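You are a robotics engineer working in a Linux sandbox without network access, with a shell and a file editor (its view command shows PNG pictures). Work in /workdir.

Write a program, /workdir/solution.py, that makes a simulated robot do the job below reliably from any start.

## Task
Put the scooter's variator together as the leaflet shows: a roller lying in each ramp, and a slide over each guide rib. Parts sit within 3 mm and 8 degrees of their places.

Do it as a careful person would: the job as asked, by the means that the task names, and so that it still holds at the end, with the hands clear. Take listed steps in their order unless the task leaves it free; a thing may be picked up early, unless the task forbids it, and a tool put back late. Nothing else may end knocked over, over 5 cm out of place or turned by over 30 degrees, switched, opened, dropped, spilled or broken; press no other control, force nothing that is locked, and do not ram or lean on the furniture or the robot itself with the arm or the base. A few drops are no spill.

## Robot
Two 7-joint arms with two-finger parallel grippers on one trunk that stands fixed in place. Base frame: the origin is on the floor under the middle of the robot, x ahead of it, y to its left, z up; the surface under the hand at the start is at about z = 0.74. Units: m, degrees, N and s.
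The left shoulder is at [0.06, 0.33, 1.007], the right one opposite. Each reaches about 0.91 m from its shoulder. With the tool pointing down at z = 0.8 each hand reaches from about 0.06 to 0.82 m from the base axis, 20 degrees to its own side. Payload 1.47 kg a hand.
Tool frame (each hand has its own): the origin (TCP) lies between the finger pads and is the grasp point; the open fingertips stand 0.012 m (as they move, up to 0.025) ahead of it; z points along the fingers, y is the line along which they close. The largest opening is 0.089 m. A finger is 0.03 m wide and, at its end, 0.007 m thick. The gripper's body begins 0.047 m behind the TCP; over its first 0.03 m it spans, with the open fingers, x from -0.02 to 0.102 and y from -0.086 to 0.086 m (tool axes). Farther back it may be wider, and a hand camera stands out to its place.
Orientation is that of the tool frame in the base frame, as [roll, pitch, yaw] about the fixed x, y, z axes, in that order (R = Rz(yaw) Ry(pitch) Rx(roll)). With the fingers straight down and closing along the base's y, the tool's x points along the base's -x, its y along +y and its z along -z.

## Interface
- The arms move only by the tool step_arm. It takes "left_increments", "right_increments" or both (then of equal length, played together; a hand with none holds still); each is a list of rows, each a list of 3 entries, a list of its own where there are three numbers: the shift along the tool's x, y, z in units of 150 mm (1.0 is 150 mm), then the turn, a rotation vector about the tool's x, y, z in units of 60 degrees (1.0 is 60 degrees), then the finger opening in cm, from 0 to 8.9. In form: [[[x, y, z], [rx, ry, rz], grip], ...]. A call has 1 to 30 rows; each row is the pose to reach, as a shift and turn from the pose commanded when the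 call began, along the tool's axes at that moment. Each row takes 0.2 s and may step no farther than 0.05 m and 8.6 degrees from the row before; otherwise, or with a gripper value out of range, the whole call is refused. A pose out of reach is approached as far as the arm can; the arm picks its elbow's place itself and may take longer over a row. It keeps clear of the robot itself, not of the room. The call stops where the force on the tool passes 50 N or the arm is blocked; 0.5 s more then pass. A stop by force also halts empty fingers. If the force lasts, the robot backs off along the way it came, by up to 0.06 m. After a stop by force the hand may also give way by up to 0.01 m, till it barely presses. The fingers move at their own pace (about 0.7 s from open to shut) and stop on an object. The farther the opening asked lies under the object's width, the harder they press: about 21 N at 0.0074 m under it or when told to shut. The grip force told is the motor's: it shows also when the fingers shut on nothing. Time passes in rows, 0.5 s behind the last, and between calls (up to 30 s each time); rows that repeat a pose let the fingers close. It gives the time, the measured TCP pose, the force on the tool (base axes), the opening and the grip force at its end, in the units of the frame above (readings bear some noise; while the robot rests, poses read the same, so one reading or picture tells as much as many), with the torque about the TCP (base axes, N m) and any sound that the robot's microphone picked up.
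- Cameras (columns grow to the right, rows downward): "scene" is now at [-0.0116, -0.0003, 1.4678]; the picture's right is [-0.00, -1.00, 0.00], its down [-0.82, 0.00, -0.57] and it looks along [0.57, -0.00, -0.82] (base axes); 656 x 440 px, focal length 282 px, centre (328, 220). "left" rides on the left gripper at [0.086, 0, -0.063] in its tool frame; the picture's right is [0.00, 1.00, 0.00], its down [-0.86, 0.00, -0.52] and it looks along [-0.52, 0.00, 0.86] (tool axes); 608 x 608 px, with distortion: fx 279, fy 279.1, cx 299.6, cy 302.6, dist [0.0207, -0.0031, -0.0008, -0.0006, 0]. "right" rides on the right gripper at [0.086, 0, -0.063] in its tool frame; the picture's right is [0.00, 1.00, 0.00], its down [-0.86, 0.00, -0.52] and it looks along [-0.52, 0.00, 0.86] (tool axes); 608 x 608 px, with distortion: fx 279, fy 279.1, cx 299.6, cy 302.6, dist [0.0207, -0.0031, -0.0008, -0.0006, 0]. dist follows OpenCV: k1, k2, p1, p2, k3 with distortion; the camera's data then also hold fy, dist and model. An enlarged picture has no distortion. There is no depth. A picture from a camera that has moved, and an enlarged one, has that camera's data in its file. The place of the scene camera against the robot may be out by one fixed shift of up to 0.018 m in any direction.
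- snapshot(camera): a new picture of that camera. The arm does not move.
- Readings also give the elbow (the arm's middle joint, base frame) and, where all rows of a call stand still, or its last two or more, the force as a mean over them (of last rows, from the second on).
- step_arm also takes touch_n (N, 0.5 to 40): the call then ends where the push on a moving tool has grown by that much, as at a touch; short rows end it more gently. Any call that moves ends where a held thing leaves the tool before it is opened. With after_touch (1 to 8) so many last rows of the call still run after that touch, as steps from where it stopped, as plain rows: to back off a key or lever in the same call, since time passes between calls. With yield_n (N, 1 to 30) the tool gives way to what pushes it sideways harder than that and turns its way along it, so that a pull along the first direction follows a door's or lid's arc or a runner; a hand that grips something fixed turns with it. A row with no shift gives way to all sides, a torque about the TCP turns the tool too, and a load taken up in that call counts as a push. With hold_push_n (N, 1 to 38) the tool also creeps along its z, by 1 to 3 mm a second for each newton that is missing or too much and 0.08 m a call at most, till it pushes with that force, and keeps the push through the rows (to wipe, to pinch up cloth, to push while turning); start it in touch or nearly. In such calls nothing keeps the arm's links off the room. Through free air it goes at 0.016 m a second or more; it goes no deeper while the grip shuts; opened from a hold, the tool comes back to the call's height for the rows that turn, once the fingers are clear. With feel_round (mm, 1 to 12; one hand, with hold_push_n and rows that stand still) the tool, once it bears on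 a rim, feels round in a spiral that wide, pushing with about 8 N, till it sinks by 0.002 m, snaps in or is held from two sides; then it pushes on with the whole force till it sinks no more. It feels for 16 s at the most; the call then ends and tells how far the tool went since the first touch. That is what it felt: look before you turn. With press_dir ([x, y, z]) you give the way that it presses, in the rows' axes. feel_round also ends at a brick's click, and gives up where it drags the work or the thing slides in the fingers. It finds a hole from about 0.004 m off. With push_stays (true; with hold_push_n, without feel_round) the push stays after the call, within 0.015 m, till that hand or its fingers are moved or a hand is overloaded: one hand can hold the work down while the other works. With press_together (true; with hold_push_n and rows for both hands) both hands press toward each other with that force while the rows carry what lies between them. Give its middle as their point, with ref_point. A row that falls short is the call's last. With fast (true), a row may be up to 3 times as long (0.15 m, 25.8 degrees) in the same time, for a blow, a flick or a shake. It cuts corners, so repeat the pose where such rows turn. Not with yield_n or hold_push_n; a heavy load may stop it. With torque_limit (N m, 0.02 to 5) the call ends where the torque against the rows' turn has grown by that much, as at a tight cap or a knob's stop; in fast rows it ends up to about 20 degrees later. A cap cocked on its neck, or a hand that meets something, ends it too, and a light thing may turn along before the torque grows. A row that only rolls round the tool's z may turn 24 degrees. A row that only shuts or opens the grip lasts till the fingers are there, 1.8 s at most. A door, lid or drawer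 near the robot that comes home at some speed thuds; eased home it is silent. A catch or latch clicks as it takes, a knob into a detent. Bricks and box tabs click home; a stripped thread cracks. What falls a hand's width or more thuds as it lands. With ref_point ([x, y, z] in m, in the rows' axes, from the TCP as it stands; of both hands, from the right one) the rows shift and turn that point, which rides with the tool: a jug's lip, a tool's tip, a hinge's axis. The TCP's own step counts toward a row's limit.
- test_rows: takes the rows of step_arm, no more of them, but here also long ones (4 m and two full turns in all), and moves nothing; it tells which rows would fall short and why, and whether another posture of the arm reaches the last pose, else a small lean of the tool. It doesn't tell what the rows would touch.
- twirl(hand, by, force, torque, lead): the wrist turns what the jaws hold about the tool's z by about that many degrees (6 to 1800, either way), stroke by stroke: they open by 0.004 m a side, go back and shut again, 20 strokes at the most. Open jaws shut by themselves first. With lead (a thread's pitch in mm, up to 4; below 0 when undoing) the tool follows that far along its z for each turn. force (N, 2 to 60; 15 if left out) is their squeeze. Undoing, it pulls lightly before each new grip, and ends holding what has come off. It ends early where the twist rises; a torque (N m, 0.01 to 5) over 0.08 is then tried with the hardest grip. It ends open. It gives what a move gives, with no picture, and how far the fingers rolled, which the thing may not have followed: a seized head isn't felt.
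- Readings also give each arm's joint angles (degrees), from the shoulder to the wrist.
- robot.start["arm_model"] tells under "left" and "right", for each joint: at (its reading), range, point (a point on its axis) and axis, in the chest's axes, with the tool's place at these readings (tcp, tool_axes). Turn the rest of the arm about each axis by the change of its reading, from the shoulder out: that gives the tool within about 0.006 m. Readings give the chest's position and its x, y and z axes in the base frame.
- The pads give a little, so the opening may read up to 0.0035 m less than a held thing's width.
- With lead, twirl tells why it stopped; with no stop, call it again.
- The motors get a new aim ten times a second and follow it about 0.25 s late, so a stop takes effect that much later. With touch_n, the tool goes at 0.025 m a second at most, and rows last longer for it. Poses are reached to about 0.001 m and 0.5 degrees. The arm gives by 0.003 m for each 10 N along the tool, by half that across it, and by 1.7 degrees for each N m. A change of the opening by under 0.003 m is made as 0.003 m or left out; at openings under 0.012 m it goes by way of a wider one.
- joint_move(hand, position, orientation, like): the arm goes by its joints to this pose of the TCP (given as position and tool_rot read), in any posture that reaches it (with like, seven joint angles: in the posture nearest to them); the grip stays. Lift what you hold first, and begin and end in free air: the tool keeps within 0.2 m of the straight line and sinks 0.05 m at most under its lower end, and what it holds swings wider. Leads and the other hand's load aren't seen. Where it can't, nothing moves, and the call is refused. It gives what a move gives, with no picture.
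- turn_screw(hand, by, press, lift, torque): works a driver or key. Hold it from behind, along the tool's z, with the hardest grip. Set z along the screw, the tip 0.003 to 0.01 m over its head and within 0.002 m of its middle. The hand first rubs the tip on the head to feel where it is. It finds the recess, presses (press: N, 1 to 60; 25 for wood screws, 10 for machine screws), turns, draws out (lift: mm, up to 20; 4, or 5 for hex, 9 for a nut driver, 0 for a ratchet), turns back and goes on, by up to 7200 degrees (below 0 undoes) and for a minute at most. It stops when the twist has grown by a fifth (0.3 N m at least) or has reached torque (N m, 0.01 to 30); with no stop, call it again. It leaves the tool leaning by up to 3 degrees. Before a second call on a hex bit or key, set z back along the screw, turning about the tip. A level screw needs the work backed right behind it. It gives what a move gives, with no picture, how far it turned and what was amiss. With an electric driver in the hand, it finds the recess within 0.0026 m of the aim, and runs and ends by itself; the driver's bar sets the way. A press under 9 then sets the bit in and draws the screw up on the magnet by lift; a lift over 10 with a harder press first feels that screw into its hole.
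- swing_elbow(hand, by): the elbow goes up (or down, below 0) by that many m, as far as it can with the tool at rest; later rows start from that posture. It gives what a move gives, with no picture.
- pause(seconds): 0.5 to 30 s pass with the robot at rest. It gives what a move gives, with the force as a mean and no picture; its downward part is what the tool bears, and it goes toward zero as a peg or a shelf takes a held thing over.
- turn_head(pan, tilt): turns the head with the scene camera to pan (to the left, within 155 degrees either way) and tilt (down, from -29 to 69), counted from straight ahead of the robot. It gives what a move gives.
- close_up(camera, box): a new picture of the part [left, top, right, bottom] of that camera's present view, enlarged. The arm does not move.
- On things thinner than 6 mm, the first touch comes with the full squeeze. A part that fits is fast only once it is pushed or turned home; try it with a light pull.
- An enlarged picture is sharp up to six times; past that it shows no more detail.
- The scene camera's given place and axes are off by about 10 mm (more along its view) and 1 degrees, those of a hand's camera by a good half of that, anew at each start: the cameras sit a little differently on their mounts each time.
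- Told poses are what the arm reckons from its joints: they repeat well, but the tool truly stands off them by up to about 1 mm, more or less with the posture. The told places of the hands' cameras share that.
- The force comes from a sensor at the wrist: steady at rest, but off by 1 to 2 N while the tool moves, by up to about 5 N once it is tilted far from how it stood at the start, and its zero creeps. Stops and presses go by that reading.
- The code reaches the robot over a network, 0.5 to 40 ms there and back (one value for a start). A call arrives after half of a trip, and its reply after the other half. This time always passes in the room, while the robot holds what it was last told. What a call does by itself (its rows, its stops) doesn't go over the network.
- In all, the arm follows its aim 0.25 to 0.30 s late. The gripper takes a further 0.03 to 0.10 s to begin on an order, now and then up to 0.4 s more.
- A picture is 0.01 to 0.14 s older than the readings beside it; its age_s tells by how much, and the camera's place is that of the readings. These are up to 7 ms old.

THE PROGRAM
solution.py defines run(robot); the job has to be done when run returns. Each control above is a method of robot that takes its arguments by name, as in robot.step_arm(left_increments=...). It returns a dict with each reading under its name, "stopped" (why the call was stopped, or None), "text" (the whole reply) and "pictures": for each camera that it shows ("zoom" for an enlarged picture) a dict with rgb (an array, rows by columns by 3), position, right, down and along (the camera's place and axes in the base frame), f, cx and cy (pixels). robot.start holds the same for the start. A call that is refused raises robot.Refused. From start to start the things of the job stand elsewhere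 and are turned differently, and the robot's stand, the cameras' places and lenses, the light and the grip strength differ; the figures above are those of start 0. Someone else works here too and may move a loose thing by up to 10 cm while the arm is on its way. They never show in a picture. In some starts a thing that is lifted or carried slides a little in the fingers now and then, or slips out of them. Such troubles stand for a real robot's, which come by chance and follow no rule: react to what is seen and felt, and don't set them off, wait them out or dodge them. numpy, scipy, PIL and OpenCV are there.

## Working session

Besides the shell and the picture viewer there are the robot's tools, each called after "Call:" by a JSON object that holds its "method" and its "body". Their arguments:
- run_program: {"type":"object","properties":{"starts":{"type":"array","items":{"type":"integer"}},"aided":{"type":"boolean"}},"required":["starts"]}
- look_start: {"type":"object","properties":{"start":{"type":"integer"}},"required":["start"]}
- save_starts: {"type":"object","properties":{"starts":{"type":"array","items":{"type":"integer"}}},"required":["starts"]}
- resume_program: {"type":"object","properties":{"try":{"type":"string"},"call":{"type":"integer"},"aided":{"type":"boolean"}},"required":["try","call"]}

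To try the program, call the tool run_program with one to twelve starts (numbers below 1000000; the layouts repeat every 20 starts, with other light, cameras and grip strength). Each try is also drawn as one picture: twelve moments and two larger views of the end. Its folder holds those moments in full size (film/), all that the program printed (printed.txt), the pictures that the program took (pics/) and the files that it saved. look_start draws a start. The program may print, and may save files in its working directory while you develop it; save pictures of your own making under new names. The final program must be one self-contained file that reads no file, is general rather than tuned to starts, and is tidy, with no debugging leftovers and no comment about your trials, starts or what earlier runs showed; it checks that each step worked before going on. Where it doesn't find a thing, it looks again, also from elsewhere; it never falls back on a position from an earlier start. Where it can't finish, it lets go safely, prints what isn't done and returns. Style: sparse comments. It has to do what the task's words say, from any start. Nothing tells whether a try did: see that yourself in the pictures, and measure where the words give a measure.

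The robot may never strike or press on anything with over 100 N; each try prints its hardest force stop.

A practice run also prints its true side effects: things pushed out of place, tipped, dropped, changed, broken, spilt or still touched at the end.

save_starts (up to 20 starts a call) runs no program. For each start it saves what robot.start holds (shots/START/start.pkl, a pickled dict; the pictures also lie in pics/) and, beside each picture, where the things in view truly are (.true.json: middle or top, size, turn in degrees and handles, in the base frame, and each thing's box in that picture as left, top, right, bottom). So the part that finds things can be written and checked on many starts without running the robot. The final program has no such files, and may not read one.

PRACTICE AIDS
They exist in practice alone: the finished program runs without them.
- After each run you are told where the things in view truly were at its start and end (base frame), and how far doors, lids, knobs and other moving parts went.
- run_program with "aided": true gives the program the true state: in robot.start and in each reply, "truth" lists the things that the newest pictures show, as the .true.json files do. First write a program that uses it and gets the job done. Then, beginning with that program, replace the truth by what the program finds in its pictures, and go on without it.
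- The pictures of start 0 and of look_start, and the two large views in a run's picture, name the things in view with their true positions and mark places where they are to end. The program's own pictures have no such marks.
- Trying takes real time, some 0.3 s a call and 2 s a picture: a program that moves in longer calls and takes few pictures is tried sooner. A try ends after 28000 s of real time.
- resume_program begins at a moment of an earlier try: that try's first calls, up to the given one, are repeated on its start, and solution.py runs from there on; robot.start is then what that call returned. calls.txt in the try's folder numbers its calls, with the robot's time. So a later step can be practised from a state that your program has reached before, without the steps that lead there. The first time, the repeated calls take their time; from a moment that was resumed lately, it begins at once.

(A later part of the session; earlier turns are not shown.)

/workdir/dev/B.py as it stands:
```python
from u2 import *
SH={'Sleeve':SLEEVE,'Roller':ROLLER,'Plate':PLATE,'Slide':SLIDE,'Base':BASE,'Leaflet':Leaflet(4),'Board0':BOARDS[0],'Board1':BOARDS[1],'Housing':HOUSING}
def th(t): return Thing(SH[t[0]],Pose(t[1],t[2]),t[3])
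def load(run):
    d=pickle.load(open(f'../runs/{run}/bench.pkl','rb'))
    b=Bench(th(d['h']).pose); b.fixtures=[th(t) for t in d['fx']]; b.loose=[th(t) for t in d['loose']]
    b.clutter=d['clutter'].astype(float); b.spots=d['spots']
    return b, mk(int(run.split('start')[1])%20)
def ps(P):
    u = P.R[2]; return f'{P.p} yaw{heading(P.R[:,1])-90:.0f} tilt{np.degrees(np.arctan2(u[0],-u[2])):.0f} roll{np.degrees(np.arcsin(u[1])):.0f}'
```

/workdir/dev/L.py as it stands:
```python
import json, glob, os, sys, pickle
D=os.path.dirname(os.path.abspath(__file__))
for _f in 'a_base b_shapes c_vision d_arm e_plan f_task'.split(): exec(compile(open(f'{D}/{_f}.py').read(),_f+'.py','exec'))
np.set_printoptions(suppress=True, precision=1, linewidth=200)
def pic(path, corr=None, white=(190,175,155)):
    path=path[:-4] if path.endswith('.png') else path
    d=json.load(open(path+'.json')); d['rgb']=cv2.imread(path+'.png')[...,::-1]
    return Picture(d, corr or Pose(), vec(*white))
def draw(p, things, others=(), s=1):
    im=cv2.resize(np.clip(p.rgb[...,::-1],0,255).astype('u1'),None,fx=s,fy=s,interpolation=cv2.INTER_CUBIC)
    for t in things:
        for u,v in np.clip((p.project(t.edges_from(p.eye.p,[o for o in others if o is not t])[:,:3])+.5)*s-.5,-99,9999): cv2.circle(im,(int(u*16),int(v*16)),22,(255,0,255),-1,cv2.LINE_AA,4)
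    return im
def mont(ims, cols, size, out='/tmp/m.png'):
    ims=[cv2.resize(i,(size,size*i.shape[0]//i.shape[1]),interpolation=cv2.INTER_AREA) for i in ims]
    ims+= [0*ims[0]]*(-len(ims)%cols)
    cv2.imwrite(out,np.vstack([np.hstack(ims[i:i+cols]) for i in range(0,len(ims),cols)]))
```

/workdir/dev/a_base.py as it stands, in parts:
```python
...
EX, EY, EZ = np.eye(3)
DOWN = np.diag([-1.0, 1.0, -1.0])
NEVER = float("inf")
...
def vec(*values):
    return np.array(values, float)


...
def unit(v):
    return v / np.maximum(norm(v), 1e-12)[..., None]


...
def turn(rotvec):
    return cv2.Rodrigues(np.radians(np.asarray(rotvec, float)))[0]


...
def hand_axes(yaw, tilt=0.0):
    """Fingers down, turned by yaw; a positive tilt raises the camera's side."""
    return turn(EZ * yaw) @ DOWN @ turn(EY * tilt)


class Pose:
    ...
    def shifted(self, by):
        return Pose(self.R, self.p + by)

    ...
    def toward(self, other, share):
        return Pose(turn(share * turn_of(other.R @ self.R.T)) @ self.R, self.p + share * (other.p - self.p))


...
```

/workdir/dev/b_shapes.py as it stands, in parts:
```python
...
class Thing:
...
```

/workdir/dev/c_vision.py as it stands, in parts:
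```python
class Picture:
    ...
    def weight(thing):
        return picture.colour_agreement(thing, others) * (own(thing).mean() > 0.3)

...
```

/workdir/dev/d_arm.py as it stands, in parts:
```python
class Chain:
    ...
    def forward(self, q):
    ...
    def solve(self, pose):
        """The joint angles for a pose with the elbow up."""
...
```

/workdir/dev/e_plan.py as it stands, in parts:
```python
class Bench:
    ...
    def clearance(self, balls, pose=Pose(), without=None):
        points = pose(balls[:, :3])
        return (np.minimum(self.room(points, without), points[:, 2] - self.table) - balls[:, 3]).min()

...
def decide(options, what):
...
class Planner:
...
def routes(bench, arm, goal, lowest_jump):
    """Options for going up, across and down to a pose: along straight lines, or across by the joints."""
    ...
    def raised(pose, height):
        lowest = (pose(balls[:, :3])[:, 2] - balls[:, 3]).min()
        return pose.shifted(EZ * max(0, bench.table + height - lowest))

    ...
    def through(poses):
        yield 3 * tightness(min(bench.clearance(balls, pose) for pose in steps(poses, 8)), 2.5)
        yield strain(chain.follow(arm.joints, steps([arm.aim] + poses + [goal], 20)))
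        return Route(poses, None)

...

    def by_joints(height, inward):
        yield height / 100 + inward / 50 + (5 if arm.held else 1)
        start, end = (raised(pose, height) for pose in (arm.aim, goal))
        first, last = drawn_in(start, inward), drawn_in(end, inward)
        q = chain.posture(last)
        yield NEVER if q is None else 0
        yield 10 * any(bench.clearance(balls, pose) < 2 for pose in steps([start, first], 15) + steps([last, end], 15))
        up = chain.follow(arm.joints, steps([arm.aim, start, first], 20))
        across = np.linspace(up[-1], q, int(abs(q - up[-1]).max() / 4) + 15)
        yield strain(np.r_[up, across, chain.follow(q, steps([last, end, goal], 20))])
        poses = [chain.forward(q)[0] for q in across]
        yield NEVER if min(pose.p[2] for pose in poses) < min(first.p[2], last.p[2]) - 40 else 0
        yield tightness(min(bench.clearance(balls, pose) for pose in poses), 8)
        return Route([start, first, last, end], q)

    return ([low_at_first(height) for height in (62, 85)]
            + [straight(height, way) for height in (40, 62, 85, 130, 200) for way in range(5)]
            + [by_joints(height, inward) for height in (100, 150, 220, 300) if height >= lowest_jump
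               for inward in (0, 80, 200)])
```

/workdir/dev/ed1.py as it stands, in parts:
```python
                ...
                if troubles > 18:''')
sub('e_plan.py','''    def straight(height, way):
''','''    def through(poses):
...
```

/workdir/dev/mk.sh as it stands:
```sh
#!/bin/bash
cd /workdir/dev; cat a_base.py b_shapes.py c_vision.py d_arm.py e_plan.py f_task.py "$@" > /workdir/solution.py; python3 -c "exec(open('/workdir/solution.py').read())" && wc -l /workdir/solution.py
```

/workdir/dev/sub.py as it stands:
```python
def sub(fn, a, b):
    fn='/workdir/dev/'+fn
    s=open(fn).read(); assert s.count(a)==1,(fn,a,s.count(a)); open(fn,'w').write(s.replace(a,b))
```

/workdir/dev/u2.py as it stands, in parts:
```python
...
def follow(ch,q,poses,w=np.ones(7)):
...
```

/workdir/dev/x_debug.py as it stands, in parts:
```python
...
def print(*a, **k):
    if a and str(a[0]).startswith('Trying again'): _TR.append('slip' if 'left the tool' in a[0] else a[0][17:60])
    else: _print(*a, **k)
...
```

View /tmp/m.png

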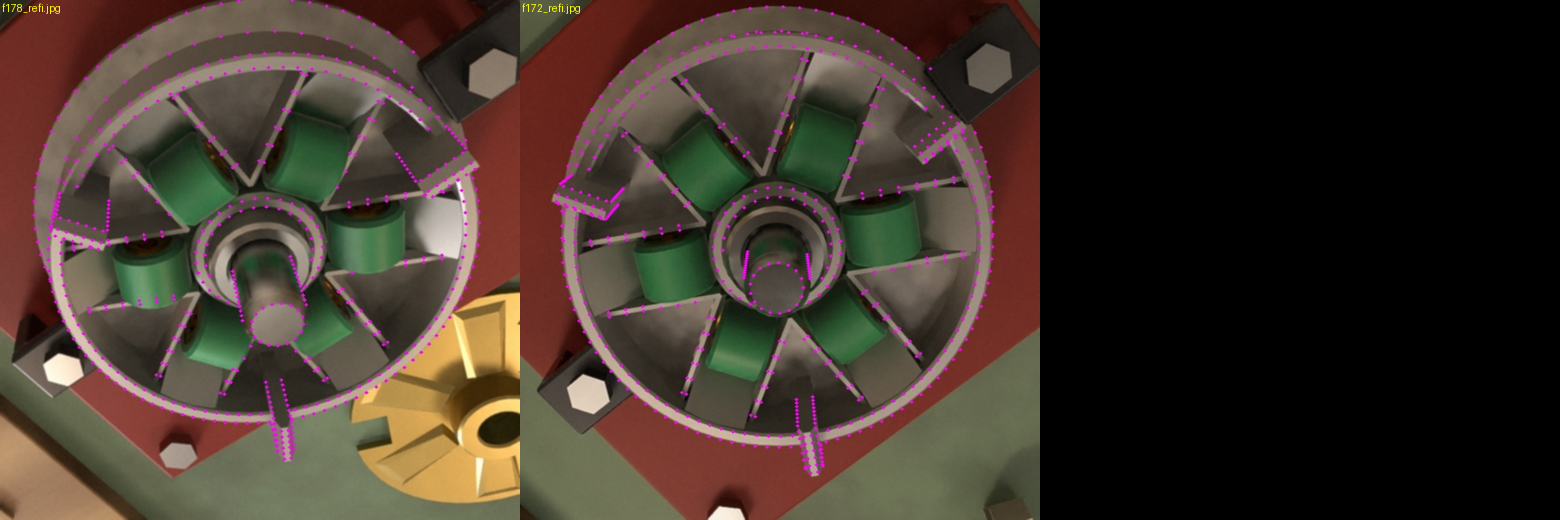

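```bash
cd /workdir/dev; cat u2.py; cat > z3.py <<'E'
from B import *
import time
bench,arms=load('036_start46'); arm=arms[0]
bench.loose=[t for t in bench.loose if t.shape is SLIDE]
print(arm.chain.range.T)
arm.joints=vec(30.5,68.6,3.,36.4,-10.1,73.9,2.2); P=arm.chain.forward(arm.joints)[0]; print(ps(P))
arm.aim=arm.pose=Pose(P.R,(690.6,-26.3,807.9)); arm.gap=28; arm.opening=20
arm.held=Thing(PLATE,Pose(DOWN,(0.6,0.1,29.1)))
for z in (-25,0,20,40,60,80): print(z,arm.chain.follow(arm.joints,[arm.aim.shifted(k*z/4*EZ) for k in range(5)])[-1],arm.chain.solve(arm.aim.shifted(z*EZ)))
goal=Pose(hand_axes(-165),(635.6,63.4,850))
for o in routes(bench,arm,goal,0):
    cs=[]
    try:
        while not cs or cs[-1]<NEVER: cs.append(round(float(next(o)),1))
    except StopIteration as e: cs.append('OK')
    print(o.__name__,cs)
try:
    r=decide(routes(bench,arm,goal,0),'x'); print([ps(p) for p in r.poses])
    path=arm.path(r.poses+[goal],30)
    for q,p in zip(arm.chain.follow(arm.joints,path),path): print(q.round(),p.p.round())
except Trouble as e: print(e)
E
python3 z3.py
```

```text
from L import *
class R: pass
def mk(n):
    r=R(); r.start=pickle.load(open(f'../shots/{n}/start.pkl','rb')); return [Arm(r,'left',1),Arm(r,'right',-1)]
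def follow(ch,q,poses,w=np.ones(7)):
    q=q.copy()
    for P in poses:
        for _ in range(4):
            t,pts,ax=ch.forward(q)
            e=np.r_[(P.p-t.p)/300,np.radians(turn_of(P.R@t.R.T))]
            J=np.c_[np.cross(ax,t.p-pts)/300,ax].T*w
            q+=w*np.degrees(np.linalg.pinv(J)@e)
    return q
if __name__=='__main__':
  arms=mk(4)
  for a,g in zip(arms,([7.4,-40.8,-36.8,128.1,-23.2,86.7,-140.8],[24.5,-50.9,-44.5,126.7,-33.1,94,-129.7])):
    print(a.joints, follow(a.chain,a.joints,a.line(a.pose,a.parking,10)),np.array(g),sep='\n')
  a=arms[0]
  print(follow(a.chain,vec(20.1,17.5,-1.4,105,-0.3,87.5,-1.1),a.line(Pose(hand_axes(160,-30),(450,200,900)),Pose(hand_axes(20),(450,100,900)),10)),[17.3,1.6,13.3,126.8,-0.7,51.8,-128.7])
[[-175. -116. -175.   24. -175.  -95. -175.]
 [ 175.  118.  175.  176.  175.  178.  175.]]
[692.  -25.5 808.1] yaw-212 tilt1 roll-7
-25 [ 30.5  69.4   3.   39.1 -10.3  70.5   2.8] [31.6 69.2  0.  39.4 -7.3 70.2  1.9]
0 [ 30.6  68.    3.   37.5 -10.1  73.4   2.4] [31.6 67.8  0.  37.8 -7.2 73.1  1.6]
20 [ 30.7  67.6   3.   35.  -10.   76.3   2. ] [31.6 67.3  0.  35.5 -7.1 75.9  1.2]
40 [30.9 68.4  3.  30.3 -9.8 80.2  1.5] [31.7 67.6  0.  31.8 -7.  79.4  0.8]
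60 [31.1 66.4  2.  30.7 -8.8 81.6  1.1] None
80 [31.7 71.   1.1 19.1 -7.9 88.6 -0. ] None
low_at_first [0.4, inf]
low_at_first [0.8, inf]
straight [0.7, inf]
straight [1.7, inf]
straight [2.7, inf]
straight [3.7, inf]
straight [4.7, inf]
straight [1.0, 14.8, 0.0, 'OK']
straight [2.0, 23.4, inf]
straight [3.0, 12.4, 0.1, 'OK']
straight [4.0, inf]
straight [5.0, inf]
straight [1.4, 0.0, inf]
straight [2.4, 0.0, inf]
straight [3.4, 0.0, inf]
straight [4.4, 0.0, inf]
straight [5.4, 0.0, inf]
straight [2.2, 0.0, inf]
straight [3.2, 0.0, inf]
straight [4.2, 0.0, inf]
straight [5.2, 0.0, inf]
straight [6.2, 0.0, inf]
straight [3.3, 0.0, inf]
straight [4.3, 0.0, inf]
straight [5.3, 0.0, inf]
straight [6.3, 0.0, inf]
straight [7.3, 0.0, inf]
by_joints [6.0, 0.0, 0.0, inf]
by_joints [7.6, 0.0, 0.0, inf]
by_joints [10.0, 0.0, 0.0, inf]
by_joints [6.5, 0.0, 0.0, inf]
by_joints [8.1, 0.0, 0.0, inf]
by_joints [10.5, 0.0, 0.0, inf]
by_joints [7.2, 0.0, 0.0, inf]
by_joints [8.8, 0.0, 0.0, inf]
by_joints [11.2, 0.0, 0.0, inf]
by_joints [8.0, 0.0, 0.0, inf]
by_joints [9.6, 0.0, 0.0, inf]
by_joints [12.0, 0.0, 0.0, inf]
['[690.6 -26.3 838.3] yaw-212 tilt1 roll-7', '[635.6  63.4 850. ] yaw-212 tilt1 roll-7', '[635.6  63.4 850. ] yaw-165 tilt0 roll0']
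[ 31.  68.   3.  36. -10.  76.   2.] [691. -26. 823.]
[ 31.  68.   3.  33. -10.  78.   2.] [691. -26. 838.]
[ 31.  68.   3.  33. -10.  78.   2.] [691. -26. 838.]
[ 29.  53.   4.  60. -11.  66.   3.] [677.  -4. 841.]
[ 27.  48.   4.  67. -11.  63.   2.] [663.  19. 844.]
[ 26.  42.   4.  77. -11.  60.   2.] [649.  41. 847.]
[ 24.  37.   4.  85. -11.  57.   1.] [636.  63. 850.]
[ 24.  37.   4.  85. -11.  57.   1.] [636.  63. 850.]
[25. 37.  3. 84. -9. 57.  7.] [636.  63. 850.]
[25. 38.  2. 84. -7. 57. 13.] [636.  63. 850.]
[25. 38.  1. 83. -5. 58. 20.] [636.  63. 850.]
[26. 38. -0. 83. -3. 58. 26.] [636.  63. 850.]
[26. 38. -1. 82. -1. 59. 33.] [636.  63. 850.]
[26. 39. -2. 82.  1. 60. 39.] [636.  63. 850.]
[26. 39. -2. 82.  1. 60. 39.] [636.  63. 850.]
[26. 39. -2. 82.  1. 60. 39.] [636.  63. 850.]
[26. 39. -2. 82.  1. 60. 39.] [636.  63. 850.]
```

```bash
cd /workdir/dev; cat > ed2.py <<'E'
from sub import sub
sub('e_plan.py','''    def by_joints(height, inward):
''','''    def leaning(height, lean):
        """At the end of its reach a hand only rises if the wrist leans toward the shoulder."""
        yield height / 60 + lean / 2 + 3
        axis = unit(np.cross(arm.aim.p - chain.shoulder, EZ))
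        start = raised(Pose(turn(lean * axis) @ arm.aim.R, arm.aim.p), height)
        gaps = [bench.clearance(balls, arm.aim.toward(start, share)) for share in np.linspace(0, 1, 9)]
        yield 0 if min(gaps) > min(2.5, gaps[0] - 0.5) else NEVER
        return (yield from through([start, raised(goal, height)]))

    def by_joints(height, inward):
''')
sub('e_plan.py','''            + [by_joints(height, inward)''','''            + [leaning(height, lean) for height in (62, 85, 130) for lean in (4, 10)]
            + [by_joints(height, inward)''')
E
python3 ed2.py; python3 z3.py | grep -v "straight\|by_j"; grep -h "plan get there" ../runs/036*/log.txt | awk '{print $8,$9,$10}' | sed 's/z\([0-9][0-9]\)[0-9]*/z\1x/' | sort | uniq -c | sort -rn | head -12
```

```text
[[-175. -116. -175.   24. -175.  -95. -175.]
 [ 175.  118.  175.  176.  175.  178.  175.]]
[692.  -25.5 808.1] yaw-212 tilt1 roll-7
-25 [ 30.5  69.4   3.   39.1 -10.3  70.5   2.8] [31.6 69.2  0.  39.4 -7.3 70.2  1.9]
0 [ 30.6  68.    3.   37.5 -10.1  73.4   2.4] [31.6 67.8  0.  37.8 -7.2 73.1  1.6]
20 [ 30.7  67.6   3.   35.  -10.   76.3   2. ] [31.6 67.3  0.  35.5 -7.1 75.9  1.2]
40 [30.9 68.4  3.  30.3 -9.8 80.2  1.5] [31.7 67.6  0.  31.8 -7.  79.4  0.8]
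60 [31.1 66.4  2.  30.7 -8.8 81.6  1.1] None
80 [31.7 71.   1.1 19.1 -7.9 88.6 -0. ] None
low_at_first [0.4, inf]
low_at_first [0.8, inf]
leaning [6.0, 0.0, 21.9, 0.1, 'OK']
leaning [9.0, 0.0, 28.7, 0.1, 'OK']
leaning [6.4, 0.0, 0.0, 0.1, 'OK']
leaning [9.4, 0.0, 0.0, 0.1, 'OK']
leaning [7.2, 0.0, 0.0, 0.1, 'OK']
leaning [10.2, 0.0, 0.0, 0.1, 'OK']
['[690.6 -26.3 862.6] yaw-211 tilt5 roll-7', '[635.6  63.4 855.9] yaw-165 tilt0 roll0']
[ 30.  62.   3.  45. -10.  70.   3.] [691. -26. 835.]
[ 30.  57.   3.  49. -11.  69.   3.] [691. -26. 863.]
[ 30.  57.   3.  49. -11.  69.   3.] [691. -26. 863.]
[29. 53.  3. 57. -9. 66. 10.] [681. -11. 861.]
[28. 49.  2. 63. -7. 64. 16.] [672.   4. 860.]
[28. 46.  1. 69. -5. 63. 22.] [663.  19. 859.]
[27. 43.  0. 73. -3. 62. 28.] [654.  34. 858.]
[27. 41. -1. 78. -1. 61. 34.] [645.  48. 857.]
[26. 38. -2. 81.  1. 60. 39.] [636.  63. 856.]
[26. 38. -2. 81.  1. 60. 39.] [636.  63. 856.]
[26. 39. -2. 82.  1. 60. 39.] [636.  63. 850.]
[26. 39. -2. 82.  1. 60. 39.] [636.  63. 850.]
     87 4 z81x None
     21 2 z85x None
     18 2 z86x None
      6 4 z83x None
      5 2 z81x None
      5 2 z80x None
      4 2 z87x None
      2 3 z85x None
      2 2 z96x None
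      2 2 z83x None
      1 4 z86x None
      1 4 z80x None
```

```bash
cd /workdir/dev; ./mk.sh x_debug.py
```

```text
1902 /workdir/solution.py
```

Call:
{"method": "run_program", "body": {"starts": [46,91,92,93,94,96,97,99,102,104,105,109]}}

```text
start 46: the program ran to its end; ended at 836 s after 419 calls; force stops 0; side effects: none; picture: runs/037_start46/film.png
truly, at the start (base frame, m): green roller middle [0.762, 0.294, 0.749], turned 74.0 degrees; green roller middle [0.498, 0.254, 0.758], turned 100.0 degrees; green roller middle [0.487, 0.036, 0.749], turned 11.0 degrees; green roller middle [0.506, -0.025, 0.749], turned -102.0 degrees; green roller middle [0.698, 0.303, 0.749], turned 139.0 degrees; green roller middle [0.604, 0.007, 0.757], turned -76.0 degrees; steel sleeve middle [0.459, -0.19, 0.752], turned -87.0 degrees; ramp plate middle [0.694, -0.013, 0.759], turned -17.0 degrees; white slide middle [0.56, -0.3, 0.748], turned -95.0 degrees; white slide middle [0.57, 0.059, 0.756], turned 120.0 degrees; white slide middle [0.529, 0.02, 0.748], turned -145.0 degrees; roller board middle [0.554, 0.279, 0.746], turned -78.0 degrees; slide board middle [0.607, -0.147, 0.748], turned -86.0 degrees; orange lead middle [0.519, -0.342, 0.742]
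truly, at the end (base frame, m): green roller middle [0.662, 0.066, 0.779], turned -1.0 degrees; green roller middle [0.624, 0.087, 0.779], turned 120.0 degrees; green roller middle [0.611, 0.065, 0.779], turned 0.0 degrees; green roller middle [0.624, 0.043, 0.779], turned -120.0 degrees; green roller middle [0.649, 0.088, 0.779], turned 60.0 degrees; green roller middle [0.65, 0.043, 0.779], turned 120.0 degrees; steel sleeve middle [0.637, 0.065, 0.769], turned 44.0 degrees; ramp plate middle [0.637, 0.065, 0.795], turned 30.0 degrees; white slide middle [0.671, 0.085, 0.794], turned 30.0 degrees; white slide middle [0.602, 0.085, 0.794], turned 150.0 degrees; white slide middle [0.637, 0.025, 0.794], turned -90.0 degrees; perished brown damper middle [0.517, 0.605, 0.753], turned -20.0 degrees; yellow lead middle [0.519, -0.458, 0.742]; orange lead middle [0.519, -0.342, 0.742]
calls 419 cpu 205 seated 11 {'a sleeve is no longer where it was.': 1, 'a roller is no longer where it was.': 1, 'slip': 2}

start 91: the program ran to its end; ended at 1652 s after 595 calls; force stops 0; side effects: va roller on the floor; picture: runs/037_start91/film.png
truly, at the start (base frame, m): green roller middle [0.671, 0.151, 0.749], turned 92.0 degrees; green roller middle [0.567, 0.373, 0.749], turned -43.0 degrees; green roller middle [0.47, 0.091, 0.749], turned 71.0 degrees; green roller middle [0.457, 0.024, 0.749], turned 83.0 degrees; green roller middle [0.435, 0.086, 0.749], turned 95.0 degrees; green roller middle [0.377, -0.077, 0.749], turned 5.0 degrees; steel sleeve middle [0.475, -0.079, 0.759], turned 122.0 degrees; ramp plate middle [0.573, -0.196, 0.763], turned -11.0 degrees; white slide middle [0.389, -0.277, 0.748], turned 157.0 degrees; white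 slide middle [0.527, -0.278, 0.757], turned -20.0 degrees; white slide middle [0.385, -0.159, 0.748], turned -171.0 degrees; roller board middle [0.537, 0.215, 0.746], turned -90.0 degrees; slide board middle [0.55, -0.204, 0.748], turned -92.0 degrees; orange lead middle [0.469, -0.392, 0.742]; orange plug middle [0.579, -0.368, 0.746], turned -90.0 degrees; orange plug middle [0.579, -0.416, 0.746], turned -90.0 degrees
truly, at the end (base frame, m): green roller middle [0.6, 0.038, 0.779], turned 59.0 degrees; green roller middle [0.612, 0.016, 0.779], turned 0.0 degrees; green roller middle [0.599, -0.007, 0.779], turned 119.0 degrees; green roller middle [0.561, 0.015, 0.779], turned -180.0 degrees; green roller middle [0.575, 0.038, 0.779], turned 120.0 degrees; green roller middle [0.289, 0.105, 0.007], turned 67.0 degrees; steel sleeve middle [0.587, 0.015, 0.769], turned 120.0 degrees; ramp plate middle [0.573, -0.196, 0.763], turned -11.0 degrees; white slide middle [0.388, -0.283, 0.748], turned 157.0 degrees; white slide middle [0.527, -0.278, 0.757], turned -20.0 degrees; white slide middle [0.385, -0.159, 0.748], turned -171.0 degrees; perished brown damper middle [0.467, 0.555, 0.753], turned -20.0 degrees; yellow lead middle [0.469, -0.508, 0.742]; orange lead middle [0.469, -0.392, 0.742]; dust cover middle [0.587, 0.755, 0.867], turned -90.0 degrees; sprocket carrier middle [0.587, 0.755, 0.836], turned -90.0 degrees
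Not done, as a roller is not to be found. Not in place: 1 x roller, 1 x ramp plate, 3 x slide.
calls 595 cpu 516 seated 6 {'slip': 1, 'a roller is not to be found.': 4}

start 92: the program ran to its end; ended at 535 s after 274 calls; force stops 0; side effects: none; picture: runs/037_start92/film.png
truly, at the start (base frame, m): green roller middle [0.353, 0.004, 0.749], turned -162.0 degrees; green roller middle [0.636, 0.249, 0.749], turned 92.0 degrees; green roller middle [0.386, 0.119, 0.747], turned -24.0 degrees; green roller middle [0.294, 0.177, 0.749], turned -99.0 degrees; green roller middle [0.269, 0.114, 0.749], turned 21.0 degrees; green roller middle [0.355, -0.04, 0.749], turned 25.0 degrees; steel sleeve middle [0.512, -0.064, 0.767], turned 34.0 degrees; ramp plate middle [0.418, -0.329, 0.749], turned -132.0 degrees; white slide middle [0.373, 0.209, 0.757], turned -141.0 degrees; white slide middle [0.334, 0.085, 0.748], turned 102.0 degrees; white slide middle [0.301, -0.034, 0.748], turned 104.0 degrees; leaflet middle [0.712, -0.083, 0.873], turned -88.0 degrees; slide board middle [0.449, -0.198, 0.748], turned -85.0 degrees; roller board middle [0.453, 0.211, 0.746], turned -89.0 degrees; orange plug middle [0.479, -0.368, 0.748], turned -90.0 degrees
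truly, at the end (base frame, m): green roller middle [0.475, -0.007, 0.779], turned -120.0 degrees; green roller middle [0.5, -0.007, 0.779], turned -60.0 degrees; green roller middle [0.512, 0.015, 0.779], turned 0.0 degrees; green roller middle [0.5, 0.037, 0.779], turned 60.0 degrees; green roller middle [0.474, 0.038, 0.779], turned 120.0 degrees; green roller middle [0.462, 0.015, 0.779], turned 0.0 degrees; steel sleeve middle [0.487, 0.015, 0.769], turned 44.0 degrees; ramp plate middle [0.487, 0.015, 0.795], turned -90.0 degrees; white slide middle [0.487, -0.025, 0.794], turned -90.0 degrees; white slide middle [0.522, 0.035, 0.794], turned 30.0 degrees; white slide middle [0.452, 0.035, 0.794], turned 150.0 degrees; perished brown damper middle [0.367, 0.555, 0.753], turned -20.0 degrees; yellow lead middle [0.369, -0.508, 0.742]; dust cover middle [0.487, 0.755, 0.867], turned -90.0 degrees; sprocket carrier middle [0.487, 0.755, 0.836], turned -90.0 degrees; yellow plug middle [0.479, -0.532, 0.746], turned -90.0 degrees
calls 274 cpu 110 seated 11 {}

start 93: the program ran to its end; ended at 516 s after 275 calls; force stops 0; side effects: none; picture: runs/037_start93/film.png
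truly, at the start (base frame, m): green roller middle [0.265, -0.083, 0.749], turned -178.0 degrees; green roller middle [0.269, -0.007, 0.749], turned -57.0 degrees; green roller middle [0.452, 0.297, 0.749], turned -153.0 degrees; green roller middle [0.534, 0.079, 0.749], turned -136.0 degrees; green roller middle [0.271, 0.026, 0.749], turned -171.0 degrees; green roller middle [0.608, 0.194, 0.749], turned 80.0 degrees; steel sleeve middle [0.228, -0.231, 0.759], turned 124.0 degrees; ramp plate middle [0.505, -0.24, 0.759], turned 170.0 degrees; white slide middle [0.322, -0.069, 0.748], turned 107.0 degrees; white slide middle [0.397, -0.092, 0.756], turned -74.0 degrees; white slide middle [0.32, -0.109, 0.748], turned -96.0 degrees; roller board middle [0.387, 0.165, 0.746], turned -90.0 degrees; slide board middle [0.389, -0.235, 0.748], turned -85.0 degrees; leaflet middle [0.673, -0.099, 0.873], turned -89.0 degrees
truly, at the end (base frame, m): green roller middle [0.424, -0.057, 0.779], turned -122.0 degrees; green roller middle [0.45, -0.057, 0.779], turned -60.0 degrees; green roller middle [0.45, -0.013, 0.779], turned -120.0 degrees; green roller middle [0.462, -0.035, 0.779], turned 179.0 degrees; green roller middle [0.412, -0.035, 0.779], turned 180.0 degrees; green roller middle [0.424, -0.013, 0.779], turned 120.0 degrees; steel sleeve middle [0.437, -0.035, 0.769], turned 159.0 degrees; ramp plate middle [0.437, -0.035, 0.795], turned 150.0 degrees; white slide middle [0.402, -0.015, 0.794], turned 150.0 degrees; white slide middle [0.472, -0.015, 0.794], turned 30.0 degrees; white slide middle [0.437, -0.075, 0.794], turned -90.0 degrees; dust cover middle [0.437, 0.705, 0.867], turned -90.0 degrees; sprocket carrier middle [0.437, 0.705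, 0.836], turned -90.0 degrees; perished brown damper middle [0.317, 0.505, 0.753], turned -20.0 degrees; yellow lead middle [0.319, -0.558, 0.742]; orange lead middle [0.319, -0.442, 0.742]
calls 275 cpu 96 seated 11 {}

start 94: the program ran to its end; ended at 611 s after 317 calls; force stops 0; side effects: none; picture: runs/037_start94/film.png
truly, at the start (base frame, m): green roller middle [0.604, 0.15, 0.757], turned 17.0 degrees; green roller middle [0.337, 0.332, 0.749], turned -163.0 degrees; green roller middle [0.368, 0.421, 0.749], turned 100.0 degrees; green roller middle [0.386, 0.057, 0.749], turned 18.0 degrees; green roller middle [0.609, 0.091, 0.757], turned -128.0 degrees; green roller middle [0.584, 0.376, 0.758], turned -151.0 degrees; steel sleeve middle [0.316, -0.09, 0.752], turned 92.0 degrees; ramp plate middle [0.592, -0.004, 0.758], turned -59.0 degrees; white slide middle [0.404, 0.099, 0.748], turned -179.0 degrees; white slide middle [0.492, -0.195, 0.748], turned -69.0 degrees; white slide middle [0.646, -0.093, 0.748], turned -130.0 degrees; slide board middle [0.471, -0.082, 0.748], turned -88.0 degrees; orange plug middle [0.529, -0.268, 0.746], turned -90.0 degrees; orange lead middle [0.419, -0.292, 0.742]; orange plug middle [0.529, -0.316, 0.746], turned -90.0 degrees; roller board middle [0.516, 0.316, 0.746], turned -92.0 degrees
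truly, at the end (base frame, m): green roller middle [0.524, 0.093, 0.779], turned 60.0 degrees; green roller middle [0.524, 0.138, 0.779], turned 122.0 degrees; green roller middle [0.55, 0.137, 0.779], turned 60.0 degrees; green roller middle [0.512, 0.115, 0.779], turned 0.0 degrees; green roller middle [0.55, 0.092, 0.779], turned -60.0 degrees; green roller middle [0.563, 0.115, 0.779], turned -179.0 degrees; steel sleeve middle [0.537, 0.115, 0.769], turned 160.0 degrees; ramp plate middle [0.537, 0.115, 0.795], turned -90.0 degrees; white slide middle [0.503, 0.135, 0.794], turned 150.0 degrees; white slide middle [0.537, 0.075, 0.794], turned -90.0 degrees; white slide middle [0.572, 0.135, 0.794], turned 30.0 degrees; perished brown damper middle [0.417, 0.655, 0.753], turned -20.0 degrees; yellow lead middle [0.419, -0.408, 0.742]; white plug middle [0.529, -0.5, 0.746], turned -90.0 degrees; yellow plug middle [0.529, -0.432, 0.746], turned -90.0 degrees; yellow scrap tray middle [0.577, 0.605, 0.757], turned -90.0 degrees
calls 317 cpu 149 seated 11 {'a sleeve is no longer where it was.': 1, 'the fingers missed a roller.': 1}

start 96: the program ran to its end; ended at 569 s after 297 calls; force stops 0; side effects: none; picture: runs/037_start96/film.png
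truly, at the start (base frame, m): green roller middle [0.218, -0.121, 0.749], turned -21.0 degrees; green roller middle [0.245, 0.027, 0.749], turned -164.0 degrees; green roller middle [0.521, 0.118, 0.749], turned -124.0 degrees; green roller middle [0.324, 0.279, 0.749], turned 31.0 degrees; green roller middle [0.518, 0.058, 0.749], turned -40.0 degrees; green roller middle [0.286, 0.076, 0.749], turned -143.0 degrees; steel sleeve middle [0.306, -0.067, 0.759], turned 143.0 degrees; ramp plate middle [0.447, -0.18, 0.76], turned 158.0 degrees; white slide middle [0.307, 0.015, 0.748], turned -99.0 degrees; white slide middle [0.226, 0.129, 0.748], turned -114.0 degrees; white slide middle [0.312, -0.026, 0.748], turned 70.0 degrees; roller board middle [0.387, 0.165, 0.746], turned -90.0 degrees; slide board middle [0.338, -0.231, 0.748], turned -90.0 degrees; leaflet middle [0.663, -0.03, 0.873], turned -92.0 degrees; yellow scrap tray middle [0.477, 0.455, 0.757], turned -90.0 degrees; orange plug middle [0.429, -0.418, 0.746], turned -90.0 degrees
truly, at the end (base frame, m): green roller middle [0.412, -0.035, 0.779], turned 180.0 degrees; green roller middle [0.463, -0.035, 0.779], turned -180.0 degrees; green roller middle [0.45, -0.057, 0.779], turned 118.0 degrees; green roller middle [0.45, -0.013, 0.779], turned -119.0 degrees; green roller middle [0.424, -0.013, 0.779], turned -59.0 degrees; steel sleeve middle [0.437, -0.035, 0.769], turned 140.0 degrees; ramp plate middle [0.437, -0.035, 0.795], turned 150.0 degrees; white slide middle [0.437, -0.075, 0.794], turned -90.0 degrees; white slide middle [0.403, -0.015, 0.794], turned 150.0 degrees; white slide middle [0.472, -0.015, 0.794], turned 30.0 degrees; dust cover middle [0.437, 0.705, 0.867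], turned -90.0 degrees; sprocket carrier middle [0.437, 0.705, 0.836], turned -90.0 degrees; perished brown damper middle [0.317, 0.505, 0.753], turned -20.0 degrees; yellow lead middle [0.319, -0.558, 0.742]; orange lead middle [0.319, -0.442, 0.742]; yellow plug middle [0.429, -0.582, 0.746], turned -90.0 degrees
calls 297 cpu 122 seated 11 {'slip': 2}

start 97: the program ran to its end; ended at 604 s after 299 calls; force stops 0; side effects: none; picture: runs/037_start97/film.png
truly, at the start (base frame, m): green roller middle [0.527, 0.266, 0.749], turned -140.0 degrees; green roller middle [0.531, -0.005, 0.749], turned -17.0 degrees; green roller middle [0.271, 0.132, 0.749], turned 9.0 degrees; green roller middle [0.52, 0.16, 0.749], turned 17.0 degrees; green roller middle [0.388, 0.172, 0.758], turned 99.0 degrees; green roller middle [0.261, 0.022, 0.749], turned -16.0 degrees; steel sleeve middle [0.329, -0.046, 0.759], turned 118.0 degrees; ramp plate middle [0.391, -0.333, 0.754], turned 49.0 degrees; white slide middle [0.319, -0.105, 0.748], turned -127.0 degrees; white slide middle [0.266, -0.287, 0.748], turned -142.0 degrees; white slide middle [0.272, -0.058, 0.748], turned 59.0 degrees; roller board middle [0.387, 0.165, 0.746], turned -90.0 degrees; slide board middle [0.418, -0.237, 0.748], turned -87.0 degrees; leaflet middle [0.662, 0.042, 0.873], turned -90.0 degrees; yellow scrap tray middle [0.477, 0.455, 0.757], turned -90.0 degrees; perished brown damper middle [0.317, 0.505, 0.753], turned -20.0 degrees
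truly, at the end (base frame, m): green roller middle [0.424, -0.057, 0.779], turned -121.0 degrees; green roller middle [0.45, -0.057, 0.779], turned 122.0 degrees; green roller middle [0.45, -0.012, 0.779], turned 60.0 degrees; green roller middle [0.462, -0.035, 0.779], turned 0.0 degrees; green roller middle [0.424, -0.013, 0.779], turned 120.0 degrees; green roller middle [0.411, -0.034, 0.779], turned 0.0 degrees; steel sleeve middle [0.437, -0.035, 0.769], turned 111.0 degrees; ramp plate middle [0.437, -0.035, 0.795], turned 150.0 degrees; white slide middle [0.472, -0.015, 0.794], turned 30.0 degrees; white slide middle [0.437, -0.075, 0.794], turned -90.0 degrees; white slide middle [0.402, -0.015, 0.794], turned 150.0 degrees; dust cover middle [0.437, 0.705, 0.867], turned -90.0 degrees; sprocket carrier middle [0.437, 0.705, 0.836], turned -90.0 degrees; perished brown damper middle [0.317, 0.505, 0.753], turned -20.0 degrees; yellow lead middle [0.319, -0.558, 0.742]; orange lead middle [0.319, -0.442, 0.742]
calls 299 cpu 129 seated 11 {'slip': 1}

start 99: the program ran to its end; ended at 547 s after 279 calls; force stops 0; side effects: none; picture: runs/037_start99/film.png
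truly, at the start (base frame, m): green roller middle [0.49, 0.257, 0.749], turned -180.0 degrees; green roller middle [0.484, 0.173, 0.758], turned -26.0 degrees; green roller middle [0.447, 0.315, 0.749], turned -52.0 degrees; green roller middle [0.312, 0.039, 0.749], turned -121.0 degrees; green roller middle [0.379, 0.272, 0.749], turned -43.0 degrees; green roller middle [0.28, -0.116, 0.749], turned -112.0 degrees; steel sleeve middle [0.399, -0.354, 0.759], turned -66.0 degrees; ramp plate middle [0.366, -0.05, 0.747], turned 67.0 degrees; white slide middle [0.394, -0.126, 0.746], turned -176.0 degrees; white slide middle [0.572, -0.016, 0.748], turned -140.0 degrees; white slide middle [0.396, -0.247, 0.757], turned 171.0 degrees; roller board middle [0.447, 0.148, 0.746], turned -91.0 degrees; slide board middle [0.454, -0.227, 0.748], turned -86.0 degrees; yellow scrap tray middle [0.527, 0.455, 0.757], turned -90.0 degrees; orange plug middle [0.479, -0.418, 0.746], turned -90.0 degrees; perished brown damper middle [0.367, 0.505, 0.753], turned -20.0 degrees
truly, at the end (base frame, m): green roller middle [0.5, -0.057, 0.779], turned 121.0 degrees; green roller middle [0.474, -0.013, 0.779], turned -58.0 degrees; green roller middle [0.513, -0.035, 0.779], turned 0.0 degrees; green roller middle [0.461, -0.035, 0.779], turned 178.0 degrees; green roller middle [0.5, -0.012, 0.779], turned -120.0 degrees; ramp plate middle [0.487, -0.035, 0.795], turned 30.0 degrees; white slide middle [0.452, -0.015, 0.794], turned 150.0 degrees; white slide middle [0.522, -0.014, 0.794], turned 30.0 degrees; white slide middle [0.487, -0.075, 0.794], turned -90.0 degrees; dust cover middle [0.487, 0.705, 0.867], turned -90.0 degrees; perished brown damper middle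 [0.367, 0.505, 0.753], turned -20.0 degrees; yellow lead middle [0.369, -0.558, 0.742]; sprocket carrier middle [0.487, 0.705, 0.836], turned -90.0 degrees; orange lead middle [0.369, -0.442, 0.742]; yellow plug middle [0.479, -0.582, 0.746], turned -90.0 degrees; yellow plug middle [0.479, -0.534, 0.746], turned -90.0 degrees
calls 279 cpu 109 seated 11 {}

start 102: the program ran to its end; ended at 602 s after 306 calls; force stops 0; side effects: none; picture: runs/037_start102/film.png
truly, at the start (base frame, m): green roller middle [0.584, 0.294, 0.758], turned -60.0 degrees; green roller middle [0.602, 0.31, 0.759], turned -153.0 degrees; green roller middle [0.637, 0.398, 0.749], turned 173.0 degrees; green roller middle [0.475, 0.103, 0.749], turned 66.0 degrees; green roller middle [0.483, 0.398, 0.749], turned 60.0 degrees; green roller middle [0.628, 0.216, 0.758], turned -59.0 degrees; steel sleeve middle [0.386, -0.089, 0.759], turned -9.0 degrees; ramp plate middle [0.641, -0.023, 0.757], turned -153.0 degrees; white slide middle [0.467, 0.158, 0.748], turned 165.0 degrees; white slide middle [0.516, -0.175, 0.757], turned 130.0 degrees; white slide middle [0.713, -0.175, 0.748], turned -113.0 degrees; slide board middle [0.559, -0.171, 0.748], turned -80.0 degrees; roller board middle [0.537, 0.278, 0.746], turned -93.0 degrees; orange lead middle [0.469, -0.342, 0.742]
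truly, at the end (base frame, m): green roller middle [0.561, 0.065, 0.779], turned 0.0 degrees; green roller middle [0.612, 0.065, 0.779], turned 180.0 degrees; green roller middle [0.599, 0.043, 0.779], turned 122.0 degrees; green roller middle [0.574, 0.087, 0.779], turned 120.0 degrees; green roller middle [0.6, 0.088, 0.779], turned 59.0 degrees; green roller middle [0.574, 0.043, 0.779], turned -120.0 degrees; steel sleeve middle [0.587, 0.066, 0.769], turned -14.0 degrees; ramp plate middle [0.587, 0.065, 0.795], turned -90.0 degrees; white slide middle [0.552, 0.085, 0.794], turned 149.0 degrees; white slide middle [0.587, 0.026, 0.794], turned -90.0 degrees; white slide middle [0.622, 0.086, 0.794], turned 30.0 degrees; perished brown damper middle [0.467, 0.605, 0.753], turned -20.0 degrees; yellow lead middle [0.469, -0.458, 0.742]; orange lead middle [0.469, -0.342, 0.742]; white plug middle [0.579, -0.55, 0.746], turned -90.0 degrees; dust cover middle [0.587, 0.805, 0.867], turned -90.0 degrees
calls 306 cpu 124 seated 11 {'a roller is no longer where it was.': 1}

start 104: the program ran to its end; ended at 533 s after 275 calls; force stops 0; side effects: none; picture: runs/037_start104/film.png
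truly, at the start (base frame, m): green roller middle [0.73, 0.162, 0.749], turned -38.0 degrees; green roller middle [0.512, -0.008, 0.749], turned -177.0 degrees; green roller middle [0.75, 0.272, 0.749], turned 45.0 degrees; green roller middle [0.524, 0.108, 0.749], turned -119.0 degrees; green roller middle [0.674, 0.009, 0.757], turned 64.0 degrees; green roller middle [0.756, 0.345, 0.749], turned 7.0 degrees; steel sleeve middle [0.545, -0.272, 0.759], turned 83.0 degrees; ramp plate middle [0.724, -0.153, 0.756], turned -179.0 degrees; white slide middle [0.672, 0.119, 0.756], turned 40.0 degrees; white slide middle [0.42, -0.164, 0.748], turned -108.0 degrees; white slide middle [0.617, -0.248, 0.748], turned 141.0 degrees; slide board middle [0.587, -0.135, 0.748], turned -90.0 degrees; orange lead middle [0.519, -0.342, 0.742]; orange plug middle [0.629, -0.318, 0.746], turned -90.0 degrees; roller board middle [0.587, 0.265, 0.746], turned -90.0 degrees; orange plug middle [0.629, -0.366, 0.746], turned -90.0 degrees
truly, at the end (base frame, m): green roller middle [0.65, 0.088, 0.779], turned -121.0 degrees; green roller middle [0.612, 0.065, 0.779], turned -180.0 degrees; green roller middle [0.624, 0.043, 0.779], turned 58.0 degrees; green roller middle [0.624, 0.088, 0.779], turned -60.0 degrees; green roller middle [0.663, 0.065, 0.779], turned 1.0 degrees; green roller middle [0.65, 0.043, 0.779], turned -61.0 degrees; steel sleeve middle [0.637, 0.065, 0.769], turned 106.0 degrees; ramp plate middle [0.637, 0.065, 0.795], turned 150.0 degrees; white slide middle [0.672, 0.085, 0.794], turned 30.0 degrees; white slide middle [0.637, 0.026, 0.794], turned -90.0 degrees; white slide middle [0.602, 0.085, 0.794], turned 150.0 degrees; perished brown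 damper middle [0.517, 0.605, 0.753], turned -20.0 degrees; yellow lead middle [0.519, -0.458, 0.742]; orange lead middle [0.519, -0.342, 0.742]
calls 274 cpu 111 seated 11 {}

start 105: the program ran to its end; ended at 530 s after 268 calls; force stops 0; side effects: none; picture: runs/037_start105/film.png
truly, at the start (base frame, m): green roller middle [0.394, 0.132, 0.758], turned -97.0 degrees; green roller middle [0.575, 0.077, 0.749], turned -131.0 degrees; green roller middle [0.35, 0.075, 0.749], turned 105.0 degrees; green roller middle [0.508, 0.297, 0.749], turned -12.0 degrees; green roller middle [0.375, -0.009, 0.749], turned 91.0 degrees; green roller middle [0.596, -0.097, 0.749], turned 146.0 degrees; steel sleeve middle [0.3, -0.344, 0.759], turned 15.0 degrees; ramp plate middle [0.522, -0.262, 0.763], turned -23.0 degrees; white slide middle [0.414, -0.366, 0.748], turned -51.0 degrees; white slide middle [0.523, 0.026, 0.756], turned -100.0 degrees; white slide middle [0.514, -0.095, 0.756], turned -75.0 degrees; roller board middle [0.474, 0.192, 0.746], turned -97.0 degrees; slide board middle [0.445, -0.222, 0.748], turned -93.0 degrees; leaflet middle [0.721, -0.006, 0.873], turned -90.0 degrees; orange plug middle [0.479, -0.418, 0.746], turned -90.0 degrees; orange lead middle [0.369, -0.442, 0.742]
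truly, at the end (base frame, m): green roller middle [0.5, -0.012, 0.779], turned -119.0 degrees; green roller middle [0.461, -0.035, 0.779], turned -180.0 degrees; green roller middle [0.475, -0.057, 0.779], turned 59.0 degrees; green roller middle [0.512, -0.035, 0.779], turned 0.0 degrees; green roller middle [0.474, -0.012, 0.779], turned 120.0 degrees; green roller middle [0.5, -0.057, 0.779], turned 123.0 degrees; ramp plate middle [0.487, -0.035, 0.795], turned 30.0 degrees; white slide middle [0.487, -0.075, 0.794], turned -90.0 degrees; white slide middle [0.522, -0.015, 0.794], turned 30.0 degrees; white slide middle [0.453, -0.015, 0.794], turned 150.0 degrees; dust cover middle [0.487, 0.705, 0.867], turned -90.0 degrees; perished brown damper middle [0.367, 0.505, 0.753], turned -20.0 degrees; yellow lead middle [0.369, -0.558, 0.742]; sprocket carrier middle [0.487, 0.705, 0.836], turned -90.0 degrees; orange lead middle [0.369, -0.442, 0.742]; yellow plug middle [0.479, -0.582, 0.746], turned -90.0 degrees
calls 268 cpu 116 seated 11 {}

start 109: the program ran to its end; ended at 545 s after 294 calls; force stops 0; side effects: none; picture: runs/037_start109/film.png
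truly, at the start (base frame, m): green roller middle [0.496, 0.272, 0.758], turned 61.0 degrees; green roller middle [0.656, 0.316, 0.749], turned -113.0 degrees; green roller middle [0.438, 0.407, 0.758], turned 142.0 degrees; green roller middle [0.722, 0.424, 0.749], turned -164.0 degrees; green roller middle [0.484, 0.309, 0.758], turned -132.0 degrees; green roller middle [0.532, 0.231, 0.749], turned 152.0 degrees; steel sleeve middle [0.347, 0.108, 0.759], turned 144.0 degrees; ramp plate middle [0.59, -0.049, 0.76], turned 170.0 degrees; white slide middle [0.317, 0.159, 0.748], turned -158.0 degrees; white slide middle [0.435, 0.178, 0.748], turned 22.0 degrees; white slide middle [0.633, 0.151, 0.746], turned 0.0 degrees; slide board middle [0.529, -0.127, 0.748], turned -71.0 degrees; roller board middle [0.465, 0.339, 0.746], turned -87.0 degrees; leaflet middle [0.786, 0.115, 0.873], turned -90.0 degrees; perished brown damper middle [0.417, 0.655, 0.753], turned -20.0 degrees; yellow scrap tray middle [0.577, 0.605, 0.757], turned -90.0 degrees
truly, at the end (base frame, m): green roller middle [0.55, 0.137, 0.779], turned 61.0 degrees; green roller middle [0.524, 0.093, 0.779], turned -121.0 degrees; green roller middle [0.524, 0.137, 0.779], turned 120.0 degrees; green roller middle [0.55, 0.093, 0.779], turned 121.0 degrees; green roller middle [0.511, 0.115, 0.779], turned -180.0 degrees; green roller middle [0.563, 0.116, 0.779], turned 180.0 degrees; steel sleeve middle [0.537, 0.115, 0.769], turned 156.0 degrees; ramp plate middle [0.537, 0.115, 0.795], turned 150.0 degrees; white slide middle [0.502, 0.135, 0.794], turned 151.0 degrees; white slide middle [0.571, 0.135, 0.794], turned 30.0 degrees; white slide middle [0.537, 0.075, 0.794], turned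 -90.0 degrees; perished brown damper middle [0.417, 0.655, 0.753], turned -20.0 degrees; yellow lead middle [0.419, -0.408, 0.742]; white plug middle [0.529, -0.5, 0.746], turned -90.0 degrees; yellow plug middle [0.529, -0.432, 0.746], turned -90.0 degrees; roller board middle [0.465, 0.339, 0.746], turned -87.0 degrees
calls 294 cpu 97 seated 11 {}
```

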